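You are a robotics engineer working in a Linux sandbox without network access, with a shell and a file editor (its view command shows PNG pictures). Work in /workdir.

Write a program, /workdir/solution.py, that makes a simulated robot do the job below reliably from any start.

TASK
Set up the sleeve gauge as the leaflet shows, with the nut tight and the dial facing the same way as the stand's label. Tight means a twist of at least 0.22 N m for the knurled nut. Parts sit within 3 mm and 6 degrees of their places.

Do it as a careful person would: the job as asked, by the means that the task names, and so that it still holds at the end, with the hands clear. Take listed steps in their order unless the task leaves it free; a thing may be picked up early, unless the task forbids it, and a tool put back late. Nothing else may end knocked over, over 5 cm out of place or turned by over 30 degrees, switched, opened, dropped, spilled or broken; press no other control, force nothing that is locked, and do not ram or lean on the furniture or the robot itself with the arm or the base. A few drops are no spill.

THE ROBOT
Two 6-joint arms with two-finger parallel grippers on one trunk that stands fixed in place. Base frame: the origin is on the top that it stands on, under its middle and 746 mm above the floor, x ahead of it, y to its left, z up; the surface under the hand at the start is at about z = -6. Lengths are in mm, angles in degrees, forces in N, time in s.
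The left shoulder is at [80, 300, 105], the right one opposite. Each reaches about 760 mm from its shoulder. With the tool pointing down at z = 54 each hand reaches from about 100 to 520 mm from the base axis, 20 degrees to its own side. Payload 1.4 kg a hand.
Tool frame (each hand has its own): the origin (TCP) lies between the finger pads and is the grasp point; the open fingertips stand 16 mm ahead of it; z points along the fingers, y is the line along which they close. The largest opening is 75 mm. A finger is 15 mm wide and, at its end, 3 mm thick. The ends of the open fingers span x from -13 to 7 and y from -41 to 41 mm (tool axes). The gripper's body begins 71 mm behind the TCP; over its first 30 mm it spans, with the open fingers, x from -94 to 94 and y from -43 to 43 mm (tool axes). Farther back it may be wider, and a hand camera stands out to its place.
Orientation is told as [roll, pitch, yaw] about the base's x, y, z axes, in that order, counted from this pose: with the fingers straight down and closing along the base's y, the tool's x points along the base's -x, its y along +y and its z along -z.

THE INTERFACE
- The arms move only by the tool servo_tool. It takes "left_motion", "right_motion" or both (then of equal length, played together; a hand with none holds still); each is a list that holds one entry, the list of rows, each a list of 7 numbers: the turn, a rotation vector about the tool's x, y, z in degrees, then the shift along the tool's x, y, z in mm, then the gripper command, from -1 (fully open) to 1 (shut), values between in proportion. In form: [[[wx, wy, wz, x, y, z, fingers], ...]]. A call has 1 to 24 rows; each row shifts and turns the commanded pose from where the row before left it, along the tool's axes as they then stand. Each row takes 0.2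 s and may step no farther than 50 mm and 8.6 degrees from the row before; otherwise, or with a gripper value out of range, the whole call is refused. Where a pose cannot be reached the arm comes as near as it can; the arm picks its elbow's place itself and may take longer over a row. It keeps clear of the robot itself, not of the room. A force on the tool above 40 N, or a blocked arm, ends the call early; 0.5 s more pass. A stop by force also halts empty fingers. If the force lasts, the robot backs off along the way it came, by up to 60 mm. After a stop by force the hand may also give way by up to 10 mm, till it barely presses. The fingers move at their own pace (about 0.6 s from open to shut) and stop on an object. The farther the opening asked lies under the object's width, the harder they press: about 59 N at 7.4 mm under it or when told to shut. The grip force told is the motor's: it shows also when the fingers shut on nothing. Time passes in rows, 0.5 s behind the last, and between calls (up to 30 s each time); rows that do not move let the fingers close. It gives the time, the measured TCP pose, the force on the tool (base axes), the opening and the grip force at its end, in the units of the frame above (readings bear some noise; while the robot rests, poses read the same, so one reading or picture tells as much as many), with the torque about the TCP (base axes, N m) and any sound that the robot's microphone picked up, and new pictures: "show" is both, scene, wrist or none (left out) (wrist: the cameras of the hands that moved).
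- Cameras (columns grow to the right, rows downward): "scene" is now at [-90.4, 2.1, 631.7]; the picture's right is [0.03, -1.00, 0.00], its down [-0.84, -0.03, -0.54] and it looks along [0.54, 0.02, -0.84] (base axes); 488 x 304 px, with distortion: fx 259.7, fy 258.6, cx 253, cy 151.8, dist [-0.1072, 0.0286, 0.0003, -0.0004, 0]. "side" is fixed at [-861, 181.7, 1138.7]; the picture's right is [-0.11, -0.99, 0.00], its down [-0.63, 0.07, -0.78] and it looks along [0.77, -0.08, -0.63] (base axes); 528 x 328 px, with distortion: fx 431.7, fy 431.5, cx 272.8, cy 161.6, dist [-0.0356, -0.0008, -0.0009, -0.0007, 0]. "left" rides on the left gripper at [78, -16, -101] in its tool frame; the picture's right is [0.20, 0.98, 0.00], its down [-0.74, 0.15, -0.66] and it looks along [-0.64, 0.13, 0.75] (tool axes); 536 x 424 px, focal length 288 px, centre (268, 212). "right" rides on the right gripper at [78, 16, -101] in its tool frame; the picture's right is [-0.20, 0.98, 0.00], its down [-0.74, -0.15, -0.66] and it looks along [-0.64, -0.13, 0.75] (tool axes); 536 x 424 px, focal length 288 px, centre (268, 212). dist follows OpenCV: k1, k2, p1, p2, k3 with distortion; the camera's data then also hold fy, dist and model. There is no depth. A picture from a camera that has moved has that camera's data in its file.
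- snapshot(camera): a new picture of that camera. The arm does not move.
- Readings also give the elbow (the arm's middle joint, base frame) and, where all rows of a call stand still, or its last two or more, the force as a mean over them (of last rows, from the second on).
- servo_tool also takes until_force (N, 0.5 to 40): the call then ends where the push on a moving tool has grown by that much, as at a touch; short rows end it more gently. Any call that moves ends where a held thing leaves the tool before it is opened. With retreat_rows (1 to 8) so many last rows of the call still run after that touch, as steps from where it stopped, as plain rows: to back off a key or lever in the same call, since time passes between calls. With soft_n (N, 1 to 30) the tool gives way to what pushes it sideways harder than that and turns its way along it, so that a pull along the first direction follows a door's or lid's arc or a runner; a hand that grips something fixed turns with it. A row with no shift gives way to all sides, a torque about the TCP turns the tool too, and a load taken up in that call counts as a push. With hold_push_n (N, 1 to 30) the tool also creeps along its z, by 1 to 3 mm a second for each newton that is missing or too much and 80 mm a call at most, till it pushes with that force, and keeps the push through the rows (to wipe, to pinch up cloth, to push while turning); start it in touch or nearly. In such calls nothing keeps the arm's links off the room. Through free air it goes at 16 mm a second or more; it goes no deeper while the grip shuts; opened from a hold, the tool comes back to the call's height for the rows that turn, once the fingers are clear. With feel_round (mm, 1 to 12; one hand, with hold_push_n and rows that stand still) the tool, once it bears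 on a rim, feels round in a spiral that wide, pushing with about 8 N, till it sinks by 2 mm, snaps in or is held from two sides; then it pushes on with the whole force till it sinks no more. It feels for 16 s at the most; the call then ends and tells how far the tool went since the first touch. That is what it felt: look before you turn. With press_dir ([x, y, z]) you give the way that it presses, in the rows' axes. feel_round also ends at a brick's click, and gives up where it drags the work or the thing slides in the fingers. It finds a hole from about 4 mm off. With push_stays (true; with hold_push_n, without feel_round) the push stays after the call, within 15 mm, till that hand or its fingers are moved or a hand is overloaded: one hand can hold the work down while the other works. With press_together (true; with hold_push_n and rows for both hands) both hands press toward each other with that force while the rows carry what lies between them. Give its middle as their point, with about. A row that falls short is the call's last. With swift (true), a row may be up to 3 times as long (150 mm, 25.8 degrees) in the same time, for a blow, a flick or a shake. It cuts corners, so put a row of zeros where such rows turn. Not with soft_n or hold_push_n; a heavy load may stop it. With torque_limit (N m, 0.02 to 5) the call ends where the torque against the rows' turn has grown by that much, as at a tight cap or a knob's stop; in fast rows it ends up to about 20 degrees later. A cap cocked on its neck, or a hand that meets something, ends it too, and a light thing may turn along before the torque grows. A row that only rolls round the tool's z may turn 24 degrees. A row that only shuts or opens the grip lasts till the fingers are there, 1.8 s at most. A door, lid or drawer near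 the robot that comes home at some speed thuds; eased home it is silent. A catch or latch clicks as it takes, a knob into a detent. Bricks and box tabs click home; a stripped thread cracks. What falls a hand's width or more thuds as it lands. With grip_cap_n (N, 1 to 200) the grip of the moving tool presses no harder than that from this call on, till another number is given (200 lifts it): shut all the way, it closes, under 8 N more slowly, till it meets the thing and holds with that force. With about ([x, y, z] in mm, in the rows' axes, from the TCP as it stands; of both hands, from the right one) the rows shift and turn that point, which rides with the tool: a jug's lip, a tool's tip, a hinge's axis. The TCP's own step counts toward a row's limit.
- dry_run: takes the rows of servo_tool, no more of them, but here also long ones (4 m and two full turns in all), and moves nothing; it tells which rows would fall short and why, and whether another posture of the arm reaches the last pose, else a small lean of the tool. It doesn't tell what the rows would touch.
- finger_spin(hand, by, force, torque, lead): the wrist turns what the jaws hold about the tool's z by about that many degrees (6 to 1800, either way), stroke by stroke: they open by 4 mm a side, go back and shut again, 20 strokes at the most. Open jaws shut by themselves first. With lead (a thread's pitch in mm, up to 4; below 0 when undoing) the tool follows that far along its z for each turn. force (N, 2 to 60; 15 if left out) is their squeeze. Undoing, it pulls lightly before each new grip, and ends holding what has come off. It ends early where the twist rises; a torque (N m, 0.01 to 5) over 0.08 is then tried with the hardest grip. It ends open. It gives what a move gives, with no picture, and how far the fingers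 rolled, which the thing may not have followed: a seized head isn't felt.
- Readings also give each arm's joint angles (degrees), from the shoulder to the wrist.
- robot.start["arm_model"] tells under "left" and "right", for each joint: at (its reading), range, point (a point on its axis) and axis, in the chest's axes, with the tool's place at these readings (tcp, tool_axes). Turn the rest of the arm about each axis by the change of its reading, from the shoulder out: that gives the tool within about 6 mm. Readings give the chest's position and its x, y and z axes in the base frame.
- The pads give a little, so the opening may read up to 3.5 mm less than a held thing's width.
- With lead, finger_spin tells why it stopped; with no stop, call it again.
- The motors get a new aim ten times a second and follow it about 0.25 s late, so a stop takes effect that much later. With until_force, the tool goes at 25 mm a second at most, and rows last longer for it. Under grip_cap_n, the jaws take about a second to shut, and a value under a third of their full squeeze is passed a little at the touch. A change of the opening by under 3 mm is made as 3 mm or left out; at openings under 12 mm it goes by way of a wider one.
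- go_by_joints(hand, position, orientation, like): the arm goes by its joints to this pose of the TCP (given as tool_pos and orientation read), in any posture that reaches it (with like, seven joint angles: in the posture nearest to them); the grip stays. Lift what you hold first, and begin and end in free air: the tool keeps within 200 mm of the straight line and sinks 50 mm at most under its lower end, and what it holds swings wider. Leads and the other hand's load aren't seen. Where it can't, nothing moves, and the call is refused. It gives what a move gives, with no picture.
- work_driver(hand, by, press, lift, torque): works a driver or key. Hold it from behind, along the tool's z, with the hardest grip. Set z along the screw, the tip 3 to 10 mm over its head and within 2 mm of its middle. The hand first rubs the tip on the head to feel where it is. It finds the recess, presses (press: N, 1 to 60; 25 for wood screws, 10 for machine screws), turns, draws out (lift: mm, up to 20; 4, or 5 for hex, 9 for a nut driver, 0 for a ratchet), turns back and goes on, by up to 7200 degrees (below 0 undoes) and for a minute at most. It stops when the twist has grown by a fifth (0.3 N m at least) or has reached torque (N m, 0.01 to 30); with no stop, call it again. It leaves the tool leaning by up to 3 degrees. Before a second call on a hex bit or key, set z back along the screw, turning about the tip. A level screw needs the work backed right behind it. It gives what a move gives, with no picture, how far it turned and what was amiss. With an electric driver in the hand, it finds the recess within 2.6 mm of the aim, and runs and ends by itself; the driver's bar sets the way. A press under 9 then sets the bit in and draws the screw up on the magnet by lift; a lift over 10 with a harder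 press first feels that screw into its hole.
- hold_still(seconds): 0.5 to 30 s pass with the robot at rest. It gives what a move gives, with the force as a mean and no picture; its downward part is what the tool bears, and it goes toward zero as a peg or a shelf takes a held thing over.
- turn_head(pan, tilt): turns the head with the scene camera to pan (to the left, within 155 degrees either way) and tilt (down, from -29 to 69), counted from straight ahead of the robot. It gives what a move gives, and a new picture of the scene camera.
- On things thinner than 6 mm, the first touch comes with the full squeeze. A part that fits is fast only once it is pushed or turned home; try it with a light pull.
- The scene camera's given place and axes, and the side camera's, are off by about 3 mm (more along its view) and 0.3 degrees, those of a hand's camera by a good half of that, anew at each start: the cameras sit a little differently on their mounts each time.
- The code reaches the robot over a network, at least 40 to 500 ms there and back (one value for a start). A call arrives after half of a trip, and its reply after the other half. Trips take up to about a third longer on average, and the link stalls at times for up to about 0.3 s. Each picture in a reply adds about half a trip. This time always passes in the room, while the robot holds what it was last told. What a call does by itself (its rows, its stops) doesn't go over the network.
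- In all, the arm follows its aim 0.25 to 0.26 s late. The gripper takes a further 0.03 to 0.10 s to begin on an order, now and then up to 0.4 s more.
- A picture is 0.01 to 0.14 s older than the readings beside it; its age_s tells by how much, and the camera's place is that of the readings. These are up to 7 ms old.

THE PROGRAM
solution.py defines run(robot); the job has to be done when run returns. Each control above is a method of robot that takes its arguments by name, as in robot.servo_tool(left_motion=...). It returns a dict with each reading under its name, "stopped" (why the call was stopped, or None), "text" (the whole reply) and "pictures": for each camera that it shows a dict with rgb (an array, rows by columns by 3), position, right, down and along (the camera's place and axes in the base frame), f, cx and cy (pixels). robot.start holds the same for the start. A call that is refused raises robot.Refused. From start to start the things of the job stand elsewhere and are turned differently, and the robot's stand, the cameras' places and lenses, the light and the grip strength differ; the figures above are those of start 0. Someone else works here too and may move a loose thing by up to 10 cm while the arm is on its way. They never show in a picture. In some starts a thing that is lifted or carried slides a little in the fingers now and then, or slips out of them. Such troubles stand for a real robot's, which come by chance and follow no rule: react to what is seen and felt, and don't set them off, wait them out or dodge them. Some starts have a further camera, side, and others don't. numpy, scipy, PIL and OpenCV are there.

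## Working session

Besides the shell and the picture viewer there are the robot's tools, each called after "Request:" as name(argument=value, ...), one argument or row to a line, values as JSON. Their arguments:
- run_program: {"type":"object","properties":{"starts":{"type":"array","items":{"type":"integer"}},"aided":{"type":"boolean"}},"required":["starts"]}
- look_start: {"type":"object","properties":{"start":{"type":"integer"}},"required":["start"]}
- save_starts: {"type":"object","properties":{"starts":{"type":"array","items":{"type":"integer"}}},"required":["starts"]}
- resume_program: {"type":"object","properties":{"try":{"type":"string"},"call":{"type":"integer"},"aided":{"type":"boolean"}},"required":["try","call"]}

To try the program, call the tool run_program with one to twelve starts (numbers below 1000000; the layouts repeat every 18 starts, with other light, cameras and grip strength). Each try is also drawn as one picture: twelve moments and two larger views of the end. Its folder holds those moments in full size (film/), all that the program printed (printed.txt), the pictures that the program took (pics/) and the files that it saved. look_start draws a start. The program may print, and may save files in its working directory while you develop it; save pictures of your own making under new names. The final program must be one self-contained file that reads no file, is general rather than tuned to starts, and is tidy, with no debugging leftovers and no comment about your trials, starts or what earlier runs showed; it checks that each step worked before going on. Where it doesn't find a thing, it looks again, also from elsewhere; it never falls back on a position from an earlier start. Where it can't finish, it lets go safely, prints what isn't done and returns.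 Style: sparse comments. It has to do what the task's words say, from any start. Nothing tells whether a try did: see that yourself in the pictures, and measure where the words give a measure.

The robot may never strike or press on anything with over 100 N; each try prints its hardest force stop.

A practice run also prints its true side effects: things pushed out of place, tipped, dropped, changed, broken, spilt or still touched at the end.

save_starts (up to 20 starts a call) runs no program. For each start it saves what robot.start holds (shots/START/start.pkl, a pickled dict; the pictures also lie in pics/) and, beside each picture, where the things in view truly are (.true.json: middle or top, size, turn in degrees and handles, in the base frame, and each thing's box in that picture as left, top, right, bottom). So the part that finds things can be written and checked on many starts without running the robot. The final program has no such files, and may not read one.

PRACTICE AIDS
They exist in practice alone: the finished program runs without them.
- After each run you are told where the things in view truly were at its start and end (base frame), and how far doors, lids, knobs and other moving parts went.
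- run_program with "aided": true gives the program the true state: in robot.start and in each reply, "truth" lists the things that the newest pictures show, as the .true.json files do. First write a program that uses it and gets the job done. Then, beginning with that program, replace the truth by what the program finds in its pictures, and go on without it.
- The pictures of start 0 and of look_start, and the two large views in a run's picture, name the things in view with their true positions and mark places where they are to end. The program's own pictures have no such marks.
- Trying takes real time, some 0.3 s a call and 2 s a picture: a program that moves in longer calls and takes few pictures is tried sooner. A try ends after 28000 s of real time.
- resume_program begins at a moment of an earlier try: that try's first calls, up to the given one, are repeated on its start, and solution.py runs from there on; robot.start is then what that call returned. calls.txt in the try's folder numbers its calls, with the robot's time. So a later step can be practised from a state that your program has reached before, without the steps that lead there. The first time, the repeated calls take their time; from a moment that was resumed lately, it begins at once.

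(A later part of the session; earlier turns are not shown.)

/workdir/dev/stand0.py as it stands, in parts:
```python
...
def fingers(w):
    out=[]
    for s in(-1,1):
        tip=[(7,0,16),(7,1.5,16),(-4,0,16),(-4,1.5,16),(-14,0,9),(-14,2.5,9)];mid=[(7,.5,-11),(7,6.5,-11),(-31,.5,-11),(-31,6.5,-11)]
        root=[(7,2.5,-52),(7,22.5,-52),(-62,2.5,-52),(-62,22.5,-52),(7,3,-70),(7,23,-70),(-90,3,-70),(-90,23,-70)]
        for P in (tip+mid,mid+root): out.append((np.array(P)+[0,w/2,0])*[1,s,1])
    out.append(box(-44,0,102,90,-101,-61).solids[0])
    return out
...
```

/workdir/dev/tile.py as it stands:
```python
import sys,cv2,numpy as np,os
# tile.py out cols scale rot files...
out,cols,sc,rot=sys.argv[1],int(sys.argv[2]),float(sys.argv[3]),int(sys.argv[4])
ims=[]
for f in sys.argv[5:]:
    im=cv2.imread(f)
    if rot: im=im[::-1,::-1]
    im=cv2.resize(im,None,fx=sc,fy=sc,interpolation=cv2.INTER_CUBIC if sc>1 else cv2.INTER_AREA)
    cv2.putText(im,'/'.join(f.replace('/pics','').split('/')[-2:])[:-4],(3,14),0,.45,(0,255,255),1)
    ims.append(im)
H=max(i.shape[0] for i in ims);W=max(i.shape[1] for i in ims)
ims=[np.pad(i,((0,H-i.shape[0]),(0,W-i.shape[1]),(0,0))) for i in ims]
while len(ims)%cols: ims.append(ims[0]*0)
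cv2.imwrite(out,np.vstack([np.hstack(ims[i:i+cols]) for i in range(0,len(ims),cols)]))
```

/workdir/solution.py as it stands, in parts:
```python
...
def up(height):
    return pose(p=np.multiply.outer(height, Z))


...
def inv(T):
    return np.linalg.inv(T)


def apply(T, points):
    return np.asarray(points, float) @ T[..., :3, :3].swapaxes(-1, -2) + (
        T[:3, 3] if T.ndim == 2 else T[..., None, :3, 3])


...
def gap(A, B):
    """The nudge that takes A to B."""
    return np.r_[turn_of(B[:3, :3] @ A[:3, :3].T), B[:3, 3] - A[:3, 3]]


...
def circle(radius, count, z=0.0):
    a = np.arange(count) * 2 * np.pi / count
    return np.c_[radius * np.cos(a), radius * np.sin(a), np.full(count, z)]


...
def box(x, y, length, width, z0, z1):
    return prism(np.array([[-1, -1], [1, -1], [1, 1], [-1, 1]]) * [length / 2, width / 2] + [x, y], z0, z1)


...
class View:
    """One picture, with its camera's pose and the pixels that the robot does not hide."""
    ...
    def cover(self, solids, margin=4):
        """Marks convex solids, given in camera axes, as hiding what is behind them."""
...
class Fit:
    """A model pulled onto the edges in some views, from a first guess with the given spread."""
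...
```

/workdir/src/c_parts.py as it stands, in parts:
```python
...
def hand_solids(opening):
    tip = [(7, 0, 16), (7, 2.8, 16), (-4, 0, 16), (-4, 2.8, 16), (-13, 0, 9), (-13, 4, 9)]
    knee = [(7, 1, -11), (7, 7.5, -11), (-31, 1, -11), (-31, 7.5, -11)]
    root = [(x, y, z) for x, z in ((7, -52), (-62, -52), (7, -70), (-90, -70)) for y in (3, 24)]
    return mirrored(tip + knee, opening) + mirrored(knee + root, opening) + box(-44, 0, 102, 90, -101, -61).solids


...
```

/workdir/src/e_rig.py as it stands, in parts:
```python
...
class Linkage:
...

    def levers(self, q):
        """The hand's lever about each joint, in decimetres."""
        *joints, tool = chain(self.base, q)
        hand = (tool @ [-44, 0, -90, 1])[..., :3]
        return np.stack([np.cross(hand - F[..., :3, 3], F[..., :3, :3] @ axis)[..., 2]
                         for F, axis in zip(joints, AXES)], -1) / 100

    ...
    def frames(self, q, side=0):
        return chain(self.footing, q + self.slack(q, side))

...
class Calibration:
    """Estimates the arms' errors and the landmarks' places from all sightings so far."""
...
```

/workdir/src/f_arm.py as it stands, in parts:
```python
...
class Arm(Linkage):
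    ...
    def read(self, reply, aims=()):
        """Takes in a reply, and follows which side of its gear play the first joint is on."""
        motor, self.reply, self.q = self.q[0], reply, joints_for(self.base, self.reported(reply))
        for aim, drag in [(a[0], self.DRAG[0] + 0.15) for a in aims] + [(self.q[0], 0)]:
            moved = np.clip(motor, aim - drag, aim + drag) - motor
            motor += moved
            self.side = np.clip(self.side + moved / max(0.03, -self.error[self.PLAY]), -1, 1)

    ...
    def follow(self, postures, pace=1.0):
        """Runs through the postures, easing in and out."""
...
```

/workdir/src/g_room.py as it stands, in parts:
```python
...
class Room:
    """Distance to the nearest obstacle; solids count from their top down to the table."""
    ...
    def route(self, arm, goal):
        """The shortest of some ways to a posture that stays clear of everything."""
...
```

```bash
cd /workdir && cat > src/h_scene.py <<'E'


# --------------------------------------------------------------- the scene

SURVEY = np.array([[10, -20, 10, -11, -20, 55], [-45, -5, -10, -6, -5, 70], [-63, -20, 15, -11, -10, 70],
                   [-63, -20, 20, -11, 45, -105], [-35, -5, 5, -11, 30, -105], [-10, 0, 0, -6, 30, -110],
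                   [-5, -10, 25, -26, 35, -105]], float)


class HandView(View):
    def __init__(self, arm):
        super().__init__(arm.picture())
        self.arm, self.q, self.side = arm, arm.q, arm.side
        self.cover([apply(inv(arm.camera), solid) for solid in hand_solids(arm.width)], 3)
        self.place()

    def place(self):
        self.T = self.arm.frames(self.q, self.side)[-1] @ self.arm.camera


class Scene:
    """What is known of the table, and the looking that keeps it up to date."""

    def __init__(self, robot):
        self.robot = robot
        self.arms = [Arm(robot, hand) for hand in ('left', 'right')]
        self.calibration = Calibration(self.arms)
        self.views = []
        self.feet = MAST + [apply(arm.base @ up(-100), solid) for arm in self.arms
                            for solid in [circle(52, 12, 145)] + box(0, 0, 84, 204, 0, 8).solids]
        unknown = box(350, 0, 700, 1400, 0, 100) + box(750, 0, 560, 1400, 0, 268) + box(750, 0, 660, 1400, 0, 170)
        self.fixed = Room(self.feet + unknown.solids)

    def other(self, arm):
        return self.arms[arm is self.arms[0]]

    def look(self, arm):
        self.views = self.views[-30:] + [HandView(arm)]
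        return self.views[-1]

    def survey(self):
        for arm in self.arms:
            arm.check_mount(self.robot.start['pictures'][arm.hand])
            arm.follow([np.r_[arm.q[0], PARK[1:]], PARK])
        for arm in self.arms:
            for q in SURVEY * [arm.out, 1, 1, 1, arm.out, arm.out]:
                arm.follow(self.fixed.route(arm, q))
                self.look(arm)
            arm.follow([PARK])
E
python - <<'E'
s=open('/workdir/src/e_rig.py').read()
s=s.replace('''    def levers(self, q):''','''    def check_mount(self, picture):
        """Finds how the camera sits from the outline of the open fingers."""
        view = View(picture)
        view.T = self.mount
        fit = Fit([view], FINGERS, np.eye(4), [0.1, 0.1, 0.1, 2, 2, 2], reach=14)
        if fit.score > 0.5:
            self.error[self.MOUNT] = self.expected[self.MOUNT] = gap(self.mount, inv(fit.T) @ self.mount)
            self.spread[self.MOUNT] = 0.15, 0.15, 0.15, 0.4, 0.3, 0.5

    def levers(self, q):''')
open('/workdir/src/e_rig.py','w').write(s)
E
cat > dev/x_survey.py <<'E'
import pickle
def run(robot):
    log=[];pic=Arm.picture
    def picture(a):
        p=pic(a);log.append(dict(h=a.hand,q=a.q,side=a.side,pic=p,w=a.width,truth=a.reply.get('truth')));return p
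    Arm.picture=picture
    s=Scene(robot);s.survey();r=robot.snapshot(camera='scene')
    pickle.dump((log,robot.start,r),open('log.pkl','wb'))
E
cat src/*.py dev/x_survey.py > solution.py
```

```text
(no output)
```

Request:
run_program(
  starts=[11,4],
  aided=true,
)

```text
start 11: the program ran to its end; ended at 72 s after 35 calls; force stops 0; side effects: none; picture: runs/010_start11/film.png
truly, at the start (base frame, mm): vee block middle [465.0, 389.0, 6.0], turned 173.0 degrees; test sleeve middle [565.0, 328.0, 20.0], turned -179.0 degrees; brass spacer middle [636.0, 161.0, 19.0], turned -14.0 degrees; gauge arm middle [233.0, 115.0, -3.0], turned 145.0 degrees; thick washer middle [230.0, -54.0, 16.0], turned -150.0 degrees; dial gauge middle [571.0, 63.0, 0.0], turned -53.0 degrees; knurled nut middle [462.0, 19.0, 0.0], turned 137.0 degrees; dial holder middle [264.0, -34.0, 6.0], turned -150.0 degrees; leaflet middle [669.0, -91.0, 124.0], turned -149.0 degrees; sleeve rest middle [565.0, 328.0, 2.0], turned -179.0 degrees
truly, at the end (base frame, mm): vee block middle [465.0, 389.0, 6.0], turned 173.0 degrees; test sleeve middle [565.0, 328.0, 20.0], turned -179.0 degrees; brass spacer middle [636.0, 161.0, 19.0], turned -14.0 degrees; gauge arm middle [233.0, 115.0, -3.0], turned 145.0 degrees; thick washer middle [230.0, -54.0, 16.0], turned -150.0 degrees; dial gauge middle [571.0, 63.0, 0.0], turned -53.0 degrees; knurled nut middle [462.0, 19.0, 0.0], turned 137.0 degrees; dial holder middle [264.0, -34.0, 6.0], turned -150.0 degrees; sleeve rest middle [565.0, 328.0, 2.0], turned -179.0 degrees

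start 4: the program ran to its end; ended at 68 s after 35 calls; force stops 0; side effects: none; picture: runs/010_start4/film.png
truly, at the start (base frame, mm): vee block middle [307.0, 212.0, 12.0], turned 96.0 degrees; test sleeve middle [205.0, 177.0, 26.0], turned -86.0 degrees; brass spacer middle [354.0, 22.0, 24.0], turned -65.0 degrees; gauge arm middle [111.0, -89.0, 3.0], turned -91.0 degrees; thick washer middle [459.0, -284.0, 22.0], turned -90.0 degrees; dial gauge middle [272.0, -189.0, 6.0], turned 62.0 degrees; knurled nut middle [315.0, -313.0, 6.0], turned -142.0 degrees; dial holder middle [459.0, -244.0, 12.0], turned -90.0 degrees; leaflet middle [543.0, 157.0, 129.0], turned -61.0 degrees; sleeve rest middle [205.0, 177.0, 8.0], turned -86.0 degrees
truly, at the end (base frame, mm): vee block middle [307.0, 212.0, 12.0], turned 96.0 degrees; test sleeve middle [205.0, 177.0, 26.0], turned -86.0 degrees; brass spacer middle [354.0, 22.0, 24.0], turned -65.0 degrees; gauge arm middle [111.0, -89.0, 3.0], turned -91.0 degrees; thick washer middle [459.0, -284.0, 22.0], turned -90.0 degrees; dial gauge middle [272.0, -189.0, 6.0], turned 62.0 degrees; knurled nut middle [315.0, -313.0, 6.0], turned -142.0 degrees; sleeve rest middle [205.0, 177.0, 8.0], turned -86.0 degrees; dial holder middle [459.0, -244.0, 12.0], turned -90.0 degrees; leaflet middle [543.0, 157.0, 129.0], turned -61.0 degrees
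```

```bash
cd /workdir && python dev/tile.py v/a.png 4 0.9 0 $(ls runs/010_start11/pics/*.png | tail -15); ls runs/010_start11/pics | head -8; head -5 runs/010_start11/calls.txt | cut -c1-200
```

```text
000_left.json
000_left.png
000_right.json
000_right.png
000_scene.json
000_scene.png
000_side.json
000_side.png
1 5.0 s servo_tool
2 7.6 s servo_tool
3 10.8 s servo_tool
4 11.7 s servo_tool
5 14.3 s servo_tool
```

View /workdir/v/a.png

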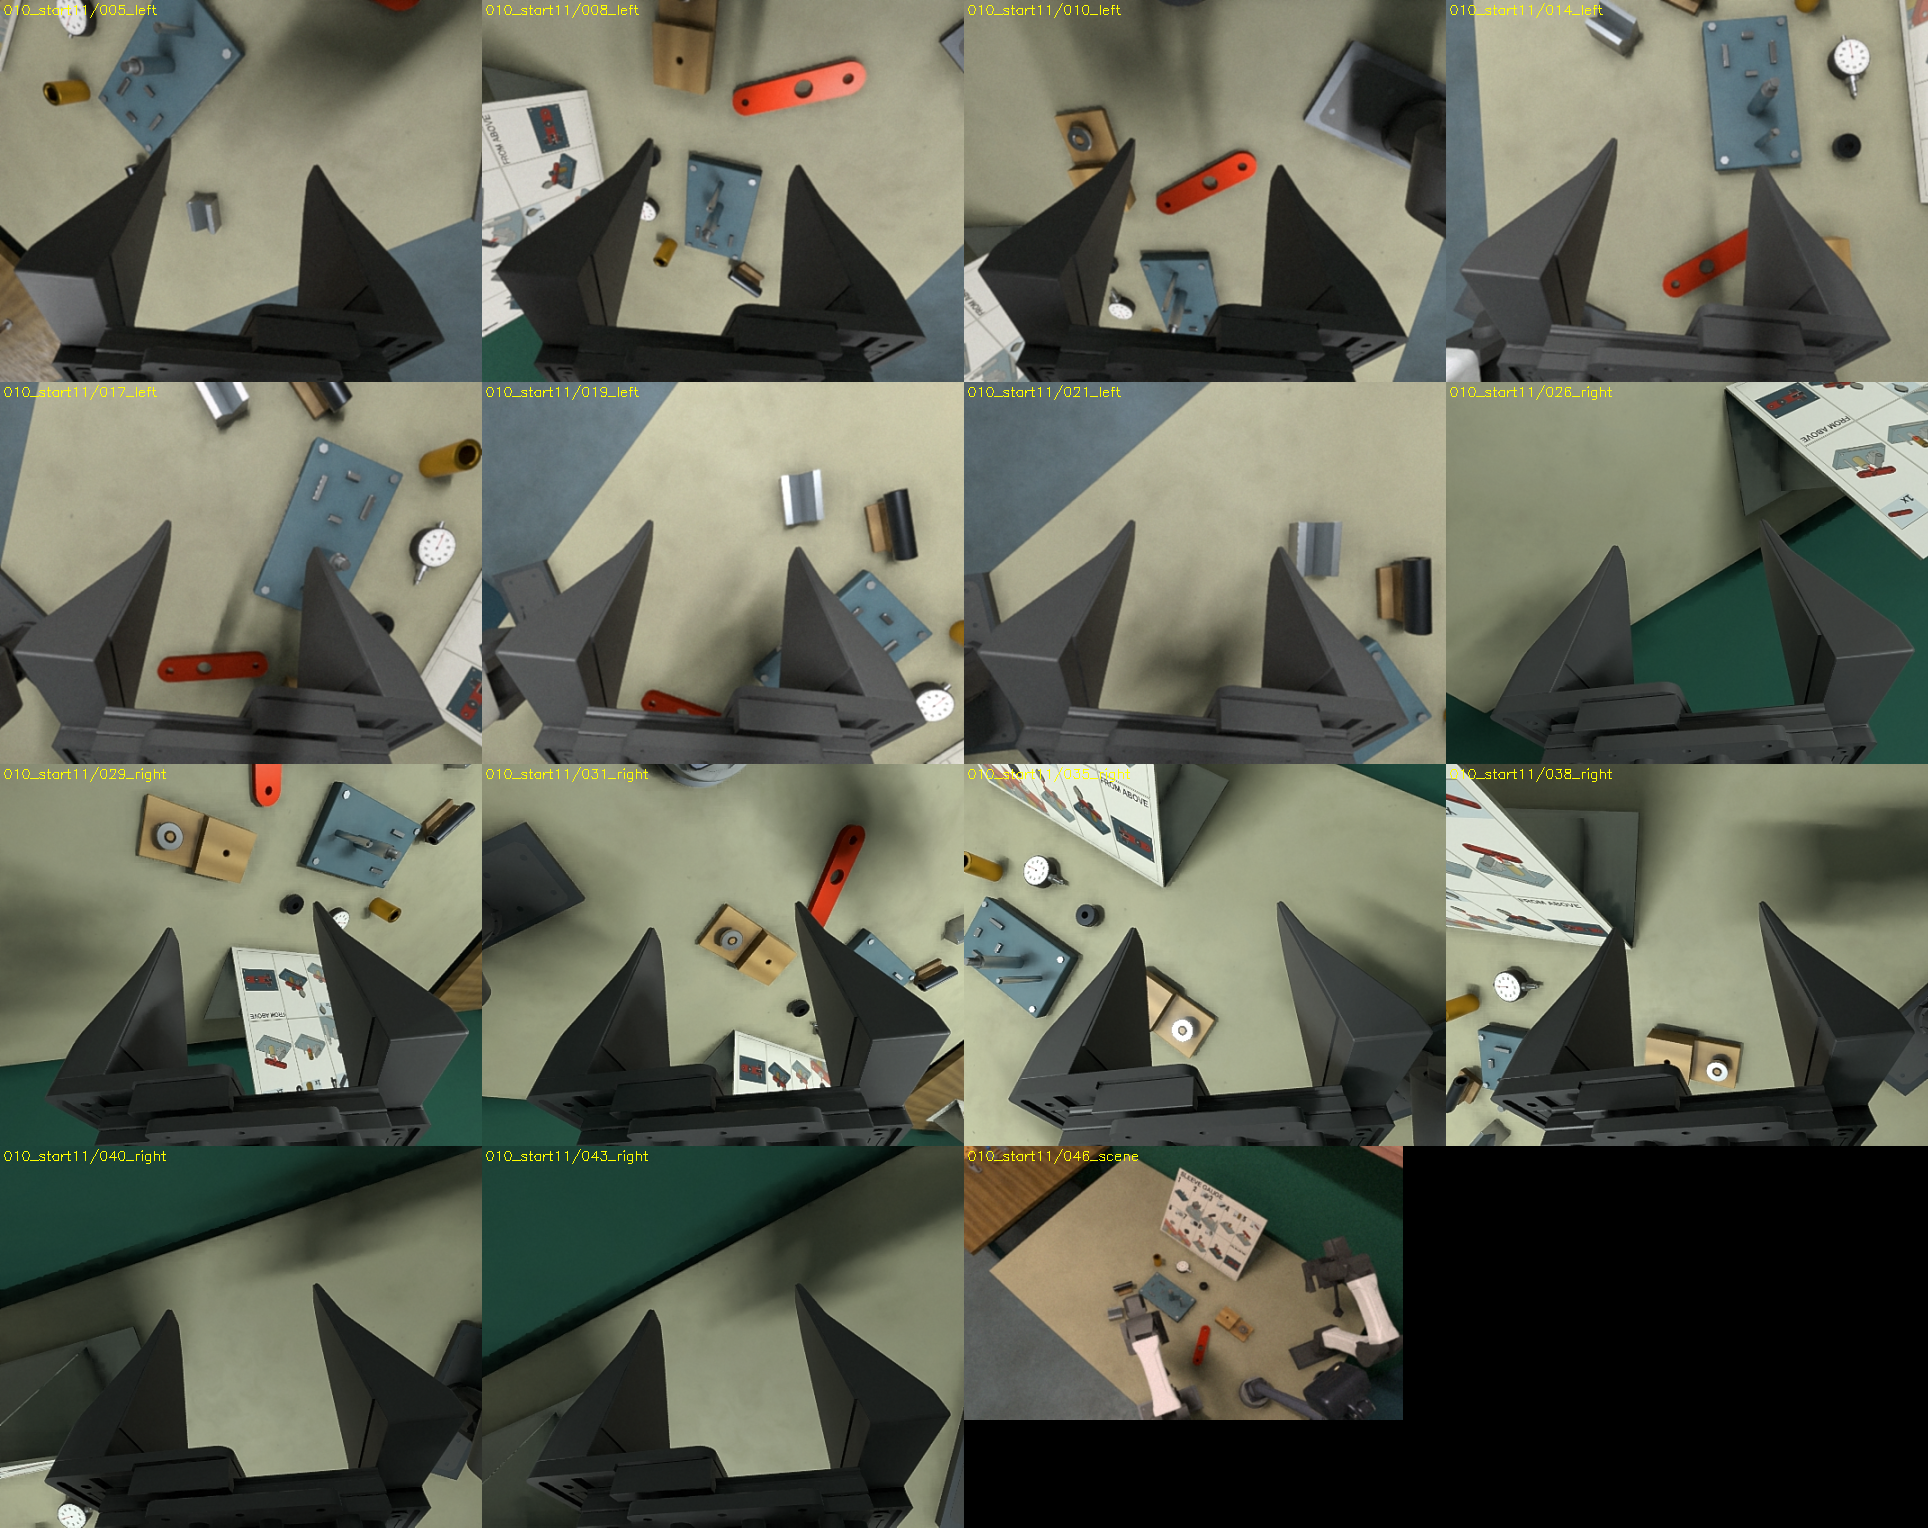

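Request:
run_program(
  starts=[0,1,2,3,5,6,7,8],
  aided=true,
)

```text
start 0: the program ran to its end; ended at 68 s after 35 calls; force stops 0; side effects: none; picture: runs/011_start0/film.png
truly, at the start (base frame, mm): vee block middle [450.0, 109.0, 9.0], turned 19.0 degrees; test sleeve middle [322.0, 353.0, 23.0], turned -45.0 degrees; brass spacer middle [315.0, 273.0, 22.0], turned -175.0 degrees; gauge arm middle [178.0, -161.0, 0.0], turned 176.0 degrees; thick washer middle [454.0, -256.0, 19.0], turned -74.0 degrees; dial gauge middle [592.0, -152.0, 3.0], turned 57.0 degrees; knurled nut middle [201.0, 28.0, 3.0], turned -16.0 degrees; sleeve rest middle [322.0, 353.0, 5.0], turned -45.0 degrees; dial holder middle [443.0, -218.0, 9.0], turned -74.0 degrees; leaflet middle [633.0, 154.0, 127.0], turned -75.0 degrees
truly, at the end (base frame, mm): vee block middle [450.0, 109.0, 9.0], turned 19.0 degrees; test sleeve middle [322.0, 353.0, 23.0], turned -45.0 degrees; brass spacer middle [315.0, 273.0, 22.0], turned -175.0 degrees; gauge arm middle [178.0, -161.0, 0.0], turned 176.0 degrees; thick washer middle [454.0, -256.0, 19.0], turned -74.0 degrees; dial gauge middle [592.0, -152.0, 3.0], turned 57.0 degrees; knurled nut middle [201.0, 28.0, 3.0], turned -16.0 degrees; sleeve rest middle [322.0, 353.0, 5.0], turned -45.0 degrees; dial holder middle [443.0, -218.0, 9.0], turned -74.0 degrees

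start 1: the program ran to its end; ended at 76 s after 35 calls; force stops 0; side effects: none; picture: runs/011_start1/film.png
truly, at the start (base frame, mm): vee block middle [151.0, -7.0, 6.0], turned 123.0 degrees; test sleeve middle [260.0, 383.0, 20.0], turned -95.0 degrees; brass spacer middle [280.0, 213.0, 19.0], turned -66.0 degrees; gauge arm middle [144.0, -155.0, -3.0], turned 109.0 degrees; thick washer middle [355.0, -251.0, 16.0], turned -95.0 degrees; dial gauge middle [426.0, 20.0, 0.0], turned 89.0 degrees; knurled nut middle [432.0, 141.0, 0.0], turned 36.0 degrees; dial holder middle [358.0, -211.0, 6.0], turned -95.0 degrees; sleeve rest middle [260.0, 383.0, 2.0], turned -95.0 degrees; leaflet middle [622.0, 92.0, 124.0], turned -89.0 degrees
truly, at the end (base frame, mm): vee block middle [151.0, -7.0, 6.0], turned 123.0 degrees; test sleeve middle [260.0, 383.0, 20.0], turned -95.0 degrees; brass spacer middle [280.0, 213.0, 19.0], turned -66.0 degrees; gauge arm middle [144.0, -155.0, -3.0], turned 109.0 degrees; thick washer middle [355.0, -251.0, 16.0], turned -95.0 degrees; dial gauge middle [426.0, 20.0, 0.0], turned 89.0 degrees; knurled nut middle [432.0, 141.0, 0.0], turned 36.0 degrees; sleeve rest middle [260.0, 383.0, 2.0], turned -95.0 degrees; dial holder middle [358.0, -211.0, 6.0], turned -95.0 degrees

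start 2: the program ran to its end; ended at 75 s after 35 calls; force stops 0; side effects: none; picture: runs/011_start2/film.png
truly, at the start (base frame, mm): vee block middle [275.0, 216.0, 11.0], turned 164.0 degrees; test sleeve middle [373.0, 306.0, 25.0], turned -113.0 degrees; brass spacer middle [188.0, 154.0, 24.0], turned 86.0 degrees; gauge arm middle [259.0, -311.0, 2.0], turned -35.0 degrees; thick washer middle [446.0, -147.0, 21.0], turned -55.0 degrees; dial gauge middle [109.0, 84.0, 5.0], turned 123.0 degrees; knurled nut middle [392.0, 120.0, 5.0], turned 49.0 degrees; sleeve rest middle [373.0, 306.0, 7.0], turned -113.0 degrees; dial holder middle [423.0, -114.0, 11.0], turned -55.0 degrees; leaflet middle [642.0, 121.0, 129.0], turned -73.0 degrees
truly, at the end (base frame, mm): vee block middle [275.0, 216.0, 11.0], turned 164.0 degrees; test sleeve middle [373.0, 306.0, 25.0], turned -113.0 degrees; brass spacer middle [188.0, 154.0, 24.0], turned 86.0 degrees; gauge arm middle [259.0, -311.0, 2.0], turned -35.0 degrees; thick washer middle [446.0, -147.0, 21.0], turned -55.0 degrees; dial gauge middle [109.0, 84.0, 5.0], turned 123.0 degrees; knurled nut middle [392.0, 120.0, 5.0], turned 49.0 degrees; sleeve rest middle [373.0, 306.0, 7.0], turned -113.0 degrees; dial holder middle [423.0, -114.0, 11.0], turned -55.0 degrees

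start 3: the program ran to its end; ended at 68 s after 35 calls; force stops 0; side effects: none; picture: runs/011_start3/film.png
truly, at the start (base frame, mm): vee block middle [533.0, 299.0, 8.0], turned -2.0 degrees; test sleeve middle [346.0, 218.0, 21.0], turned -136.0 degrees; brass spacer middle [467.0, -49.0, 20.0], turned 49.0 degrees; gauge arm middle [229.0, -332.0, -1.0], turned 17.0 degrees; thick washer middle [375.0, -241.0, 18.0], turned -108.0 degrees; dial gauge middle [427.0, 69.0, 2.0], turned -148.0 degrees; knurled nut middle [179.0, 127.0, 2.0], turned -15.0 degrees; sleeve rest middle [346.0, 218.0, 4.0], turned -136.0 degrees; dial holder middle [387.0, -203.0, 8.0], turned -108.0 degrees; leaflet middle [619.0, -142.0, 125.0], turned -109.0 degrees
truly, at the end (base frame, mm): vee block middle [533.0, 299.0, 8.0], turned -2.0 degrees; test sleeve middle [346.0, 218.0, 21.0], turned -136.0 degrees; brass spacer middle [467.0, -49.0, 20.0], turned 49.0 degrees; gauge arm middle [229.0, -332.0, -1.0], turned 17.0 degrees; thick washer middle [375.0, -241.0, 18.0], turned -108.0 degrees; dial gauge middle [427.0, 69.0, 2.0], turned -148.0 degrees; knurled nut middle [179.0, 127.0, 2.0], turned -15.0 degrees; sleeve rest middle [346.0, 218.0, 4.0], turned -136.0 degrees; dial holder middle [387.0, -203.0, 8.0], turned -108.0 degrees; leaflet middle [619.0, -142.0, 125.0], turned -109.0 degrees

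start 5: the program ran to its end; ended at 79 s after 35 calls; force stops 0; side effects: none; picture: runs/011_start5/film.png
truly, at the start (base frame, mm): vee block middle [509.0, 55.0, 10.0], turned -145.0 degrees; test sleeve middle [286.0, 381.0, 23.0], turned -119.0 degrees; brass spacer middle [444.0, -33.0, 22.0], turned 93.0 degrees; gauge arm middle [286.0, -200.0, 1.0], turned -20.0 degrees; thick washer middle [506.0, -244.0, 20.0], turned -91.0 degrees; dial gauge middle [407.0, 186.0, 4.0], turned 155.0 degrees; knurled nut middle [386.0, -105.0, 4.0], turned 131.0 degrees; sleeve rest middle [286.0, 381.0, 6.0], turned -119.0 degrees; dial holder middle [506.0, -204.0, 10.0], turned -91.0 degrees; leaflet middle [671.0, -18.0, 127.0], turned -85.0 degrees
truly, at the end (base frame, mm): vee block middle [509.0, 55.0, 10.0], turned -145.0 degrees; test sleeve middle [286.0, 381.0, 23.0], turned -119.0 degrees; brass spacer middle [444.0, -33.0, 22.0], turned 93.0 degrees; gauge arm middle [286.0, -200.0, 1.0], turned -20.0 degrees; thick washer middle [506.0, -244.0, 20.0], turned -91.0 degrees; dial gauge middle [407.0, 186.0, 4.0], turned 155.0 degrees; knurled nut middle [386.0, -105.0, 4.0], turned 131.0 degrees; sleeve rest middle [286.0, 381.0, 6.0], turned -119.0 degrees; dial holder middle [506.0, -204.0, 10.0], turned -91.0 degrees

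start 6: the program ran to its end; ended at 70 s after 35 calls; force stops 0; side effects: none; picture: runs/011_start6/film.png
truly, at the start (base frame, mm): vee block middle [263.0, 185.0, 10.0], turned 1.0 degrees; test sleeve middle [421.0, 267.0, 24.0], turned -113.0 degrees; brass spacer middle [395.0, 139.0, 22.0], turned 1.0 degrees; gauge arm middle [447.0, -100.0, 1.0], turned -58.0 degrees; thick washer middle [354.0, -257.0, 20.0], turned -81.0 degrees; dial gauge middle [114.0, 69.0, 4.0], turned 27.0 degrees; knurled nut middle [161.0, -20.0, 4.0], turned 86.0 degrees; sleeve rest middle [421.0, 267.0, 6.0], turned -113.0 degrees; dial holder middle [347.0, -217.0, 10.0], turned -81.0 degrees; leaflet middle [646.0, -9.0, 128.0], turned -69.0 degrees
truly, at the end (base frame, mm): vee block middle [263.0, 185.0, 10.0], turned 1.0 degrees; test sleeve middle [421.0, 267.0, 24.0], turned -113.0 degrees; brass spacer middle [395.0, 139.0, 22.0], turned 1.0 degrees; gauge arm middle [447.0, -100.0, 1.0], turned -58.0 degrees; thick washer middle [354.0, -257.0, 20.0], turned -81.0 degrees; dial gauge middle [114.0, 69.0, 4.0], turned 27.0 degrees; knurled nut middle [161.0, -20.0, 4.0], turned 86.0 degrees; dial holder middle [347.0, -217.0, 10.0], turned -81.0 degrees; sleeve rest middle [421.0, 267.0, 6.0], turned -113.0 degrees

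start 7: the program ran to its end; ended at 72 s after 35 calls; force stops 0; side effects: none; picture: runs/011_start7/film.png
truly, at the start (base frame, mm): vee block middle [328.0, 175.0, 6.0], turned 143.0 degrees; test sleeve middle [154.0, 231.0, 19.0], turned -22.0 degrees; brass spacer middle [535.0, -51.0, 18.0], turned 35.0 degrees; gauge arm middle [405.0, -298.0, -3.0], turned 108.0 degrees; thick washer middle [512.0, -298.0, 16.0], turned -70.0 degrees; dial gauge middle [285.0, -370.0, 0.0], turned -36.0 degrees; knurled nut middle [531.0, -149.0, 0.0], turned 107.0 degrees; dial holder middle [498.0, -260.0, 6.0], turned -70.0 degrees; sleeve rest middle [154.0, 231.0, 2.0], turned -22.0 degrees; leaflet middle [644.0, 97.0, 123.0], turned -63.0 degrees
truly, at the end (base frame, mm): vee block middle [328.0, 175.0, 6.0], turned 143.0 degrees; test sleeve middle [154.0, 231.0, 19.0], turned -22.0 degrees; brass spacer middle [535.0, -51.0, 18.0], turned 35.0 degrees; gauge arm middle [405.0, -298.0, -3.0], turned 108.0 degrees; thick washer middle [512.0, -298.0, 16.0], turned -70.0 degrees; dial gauge middle [285.0, -370.0, 0.0], turned -36.0 degrees; knurled nut middle [531.0, -149.0, 0.0], turned 107.0 degrees; sleeve rest middle [154.0, 231.0, 2.0], turned -22.0 degrees; dial holder middle [498.0, -260.0, 6.0], turned -70.0 degrees

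start 8: the program ran to its end; ended at 68 s after 35 calls; force stops 0; side effects: none; picture: runs/011_start8/film.png
truly, at the start (base frame, mm): vee block middle [123.0, 172.0, 11.0], turned 137.0 degrees; test sleeve middle [197.0, 337.0, 25.0], turned -112.0 degrees; brass spacer middle [322.0, 205.0, 23.0], turned 82.0 degrees; gauge arm middle [188.0, -125.0, 2.0], turned -62.0 degrees; thick washer middle [475.0, -200.0, 21.0], turned -60.0 degrees; dial gauge middle [289.0, -193.0, 5.0], turned -123.0 degrees; knurled nut middle [167.0, 6.0, 5.0], turned 68.0 degrees; dial holder middle [455.0, -166.0, 11.0], turned -60.0 degrees; sleeve rest middle [197.0, 337.0, 7.0], turned -112.0 degrees; leaflet middle [600.0, 135.0, 128.0], turned -68.0 degrees
truly, at the end (base frame, mm): vee block middle [123.0, 172.0, 11.0], turned 137.0 degrees; test sleeve middle [197.0, 337.0, 25.0], turned -112.0 degrees; brass spacer middle [322.0, 205.0, 23.0], turned 82.0 degrees; gauge arm middle [188.0, -125.0, 2.0], turned -62.0 degrees; thick washer middle [475.0, -200.0, 21.0], turned -60.0 degrees; dial gauge middle [289.0, -193.0, 5.0], turned -123.0 degrees; knurled nut middle [167.0, 6.0, 5.0], turned 68.0 degrees; sleeve rest middle [197.0, 337.0, 7.0], turned -112.0 degrees; dial holder middle [455.0, -166.0, 11.0], turned -60.0 degrees; leaflet middle [600.0, 135.0, 128.0], turned -68.0 degrees
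```

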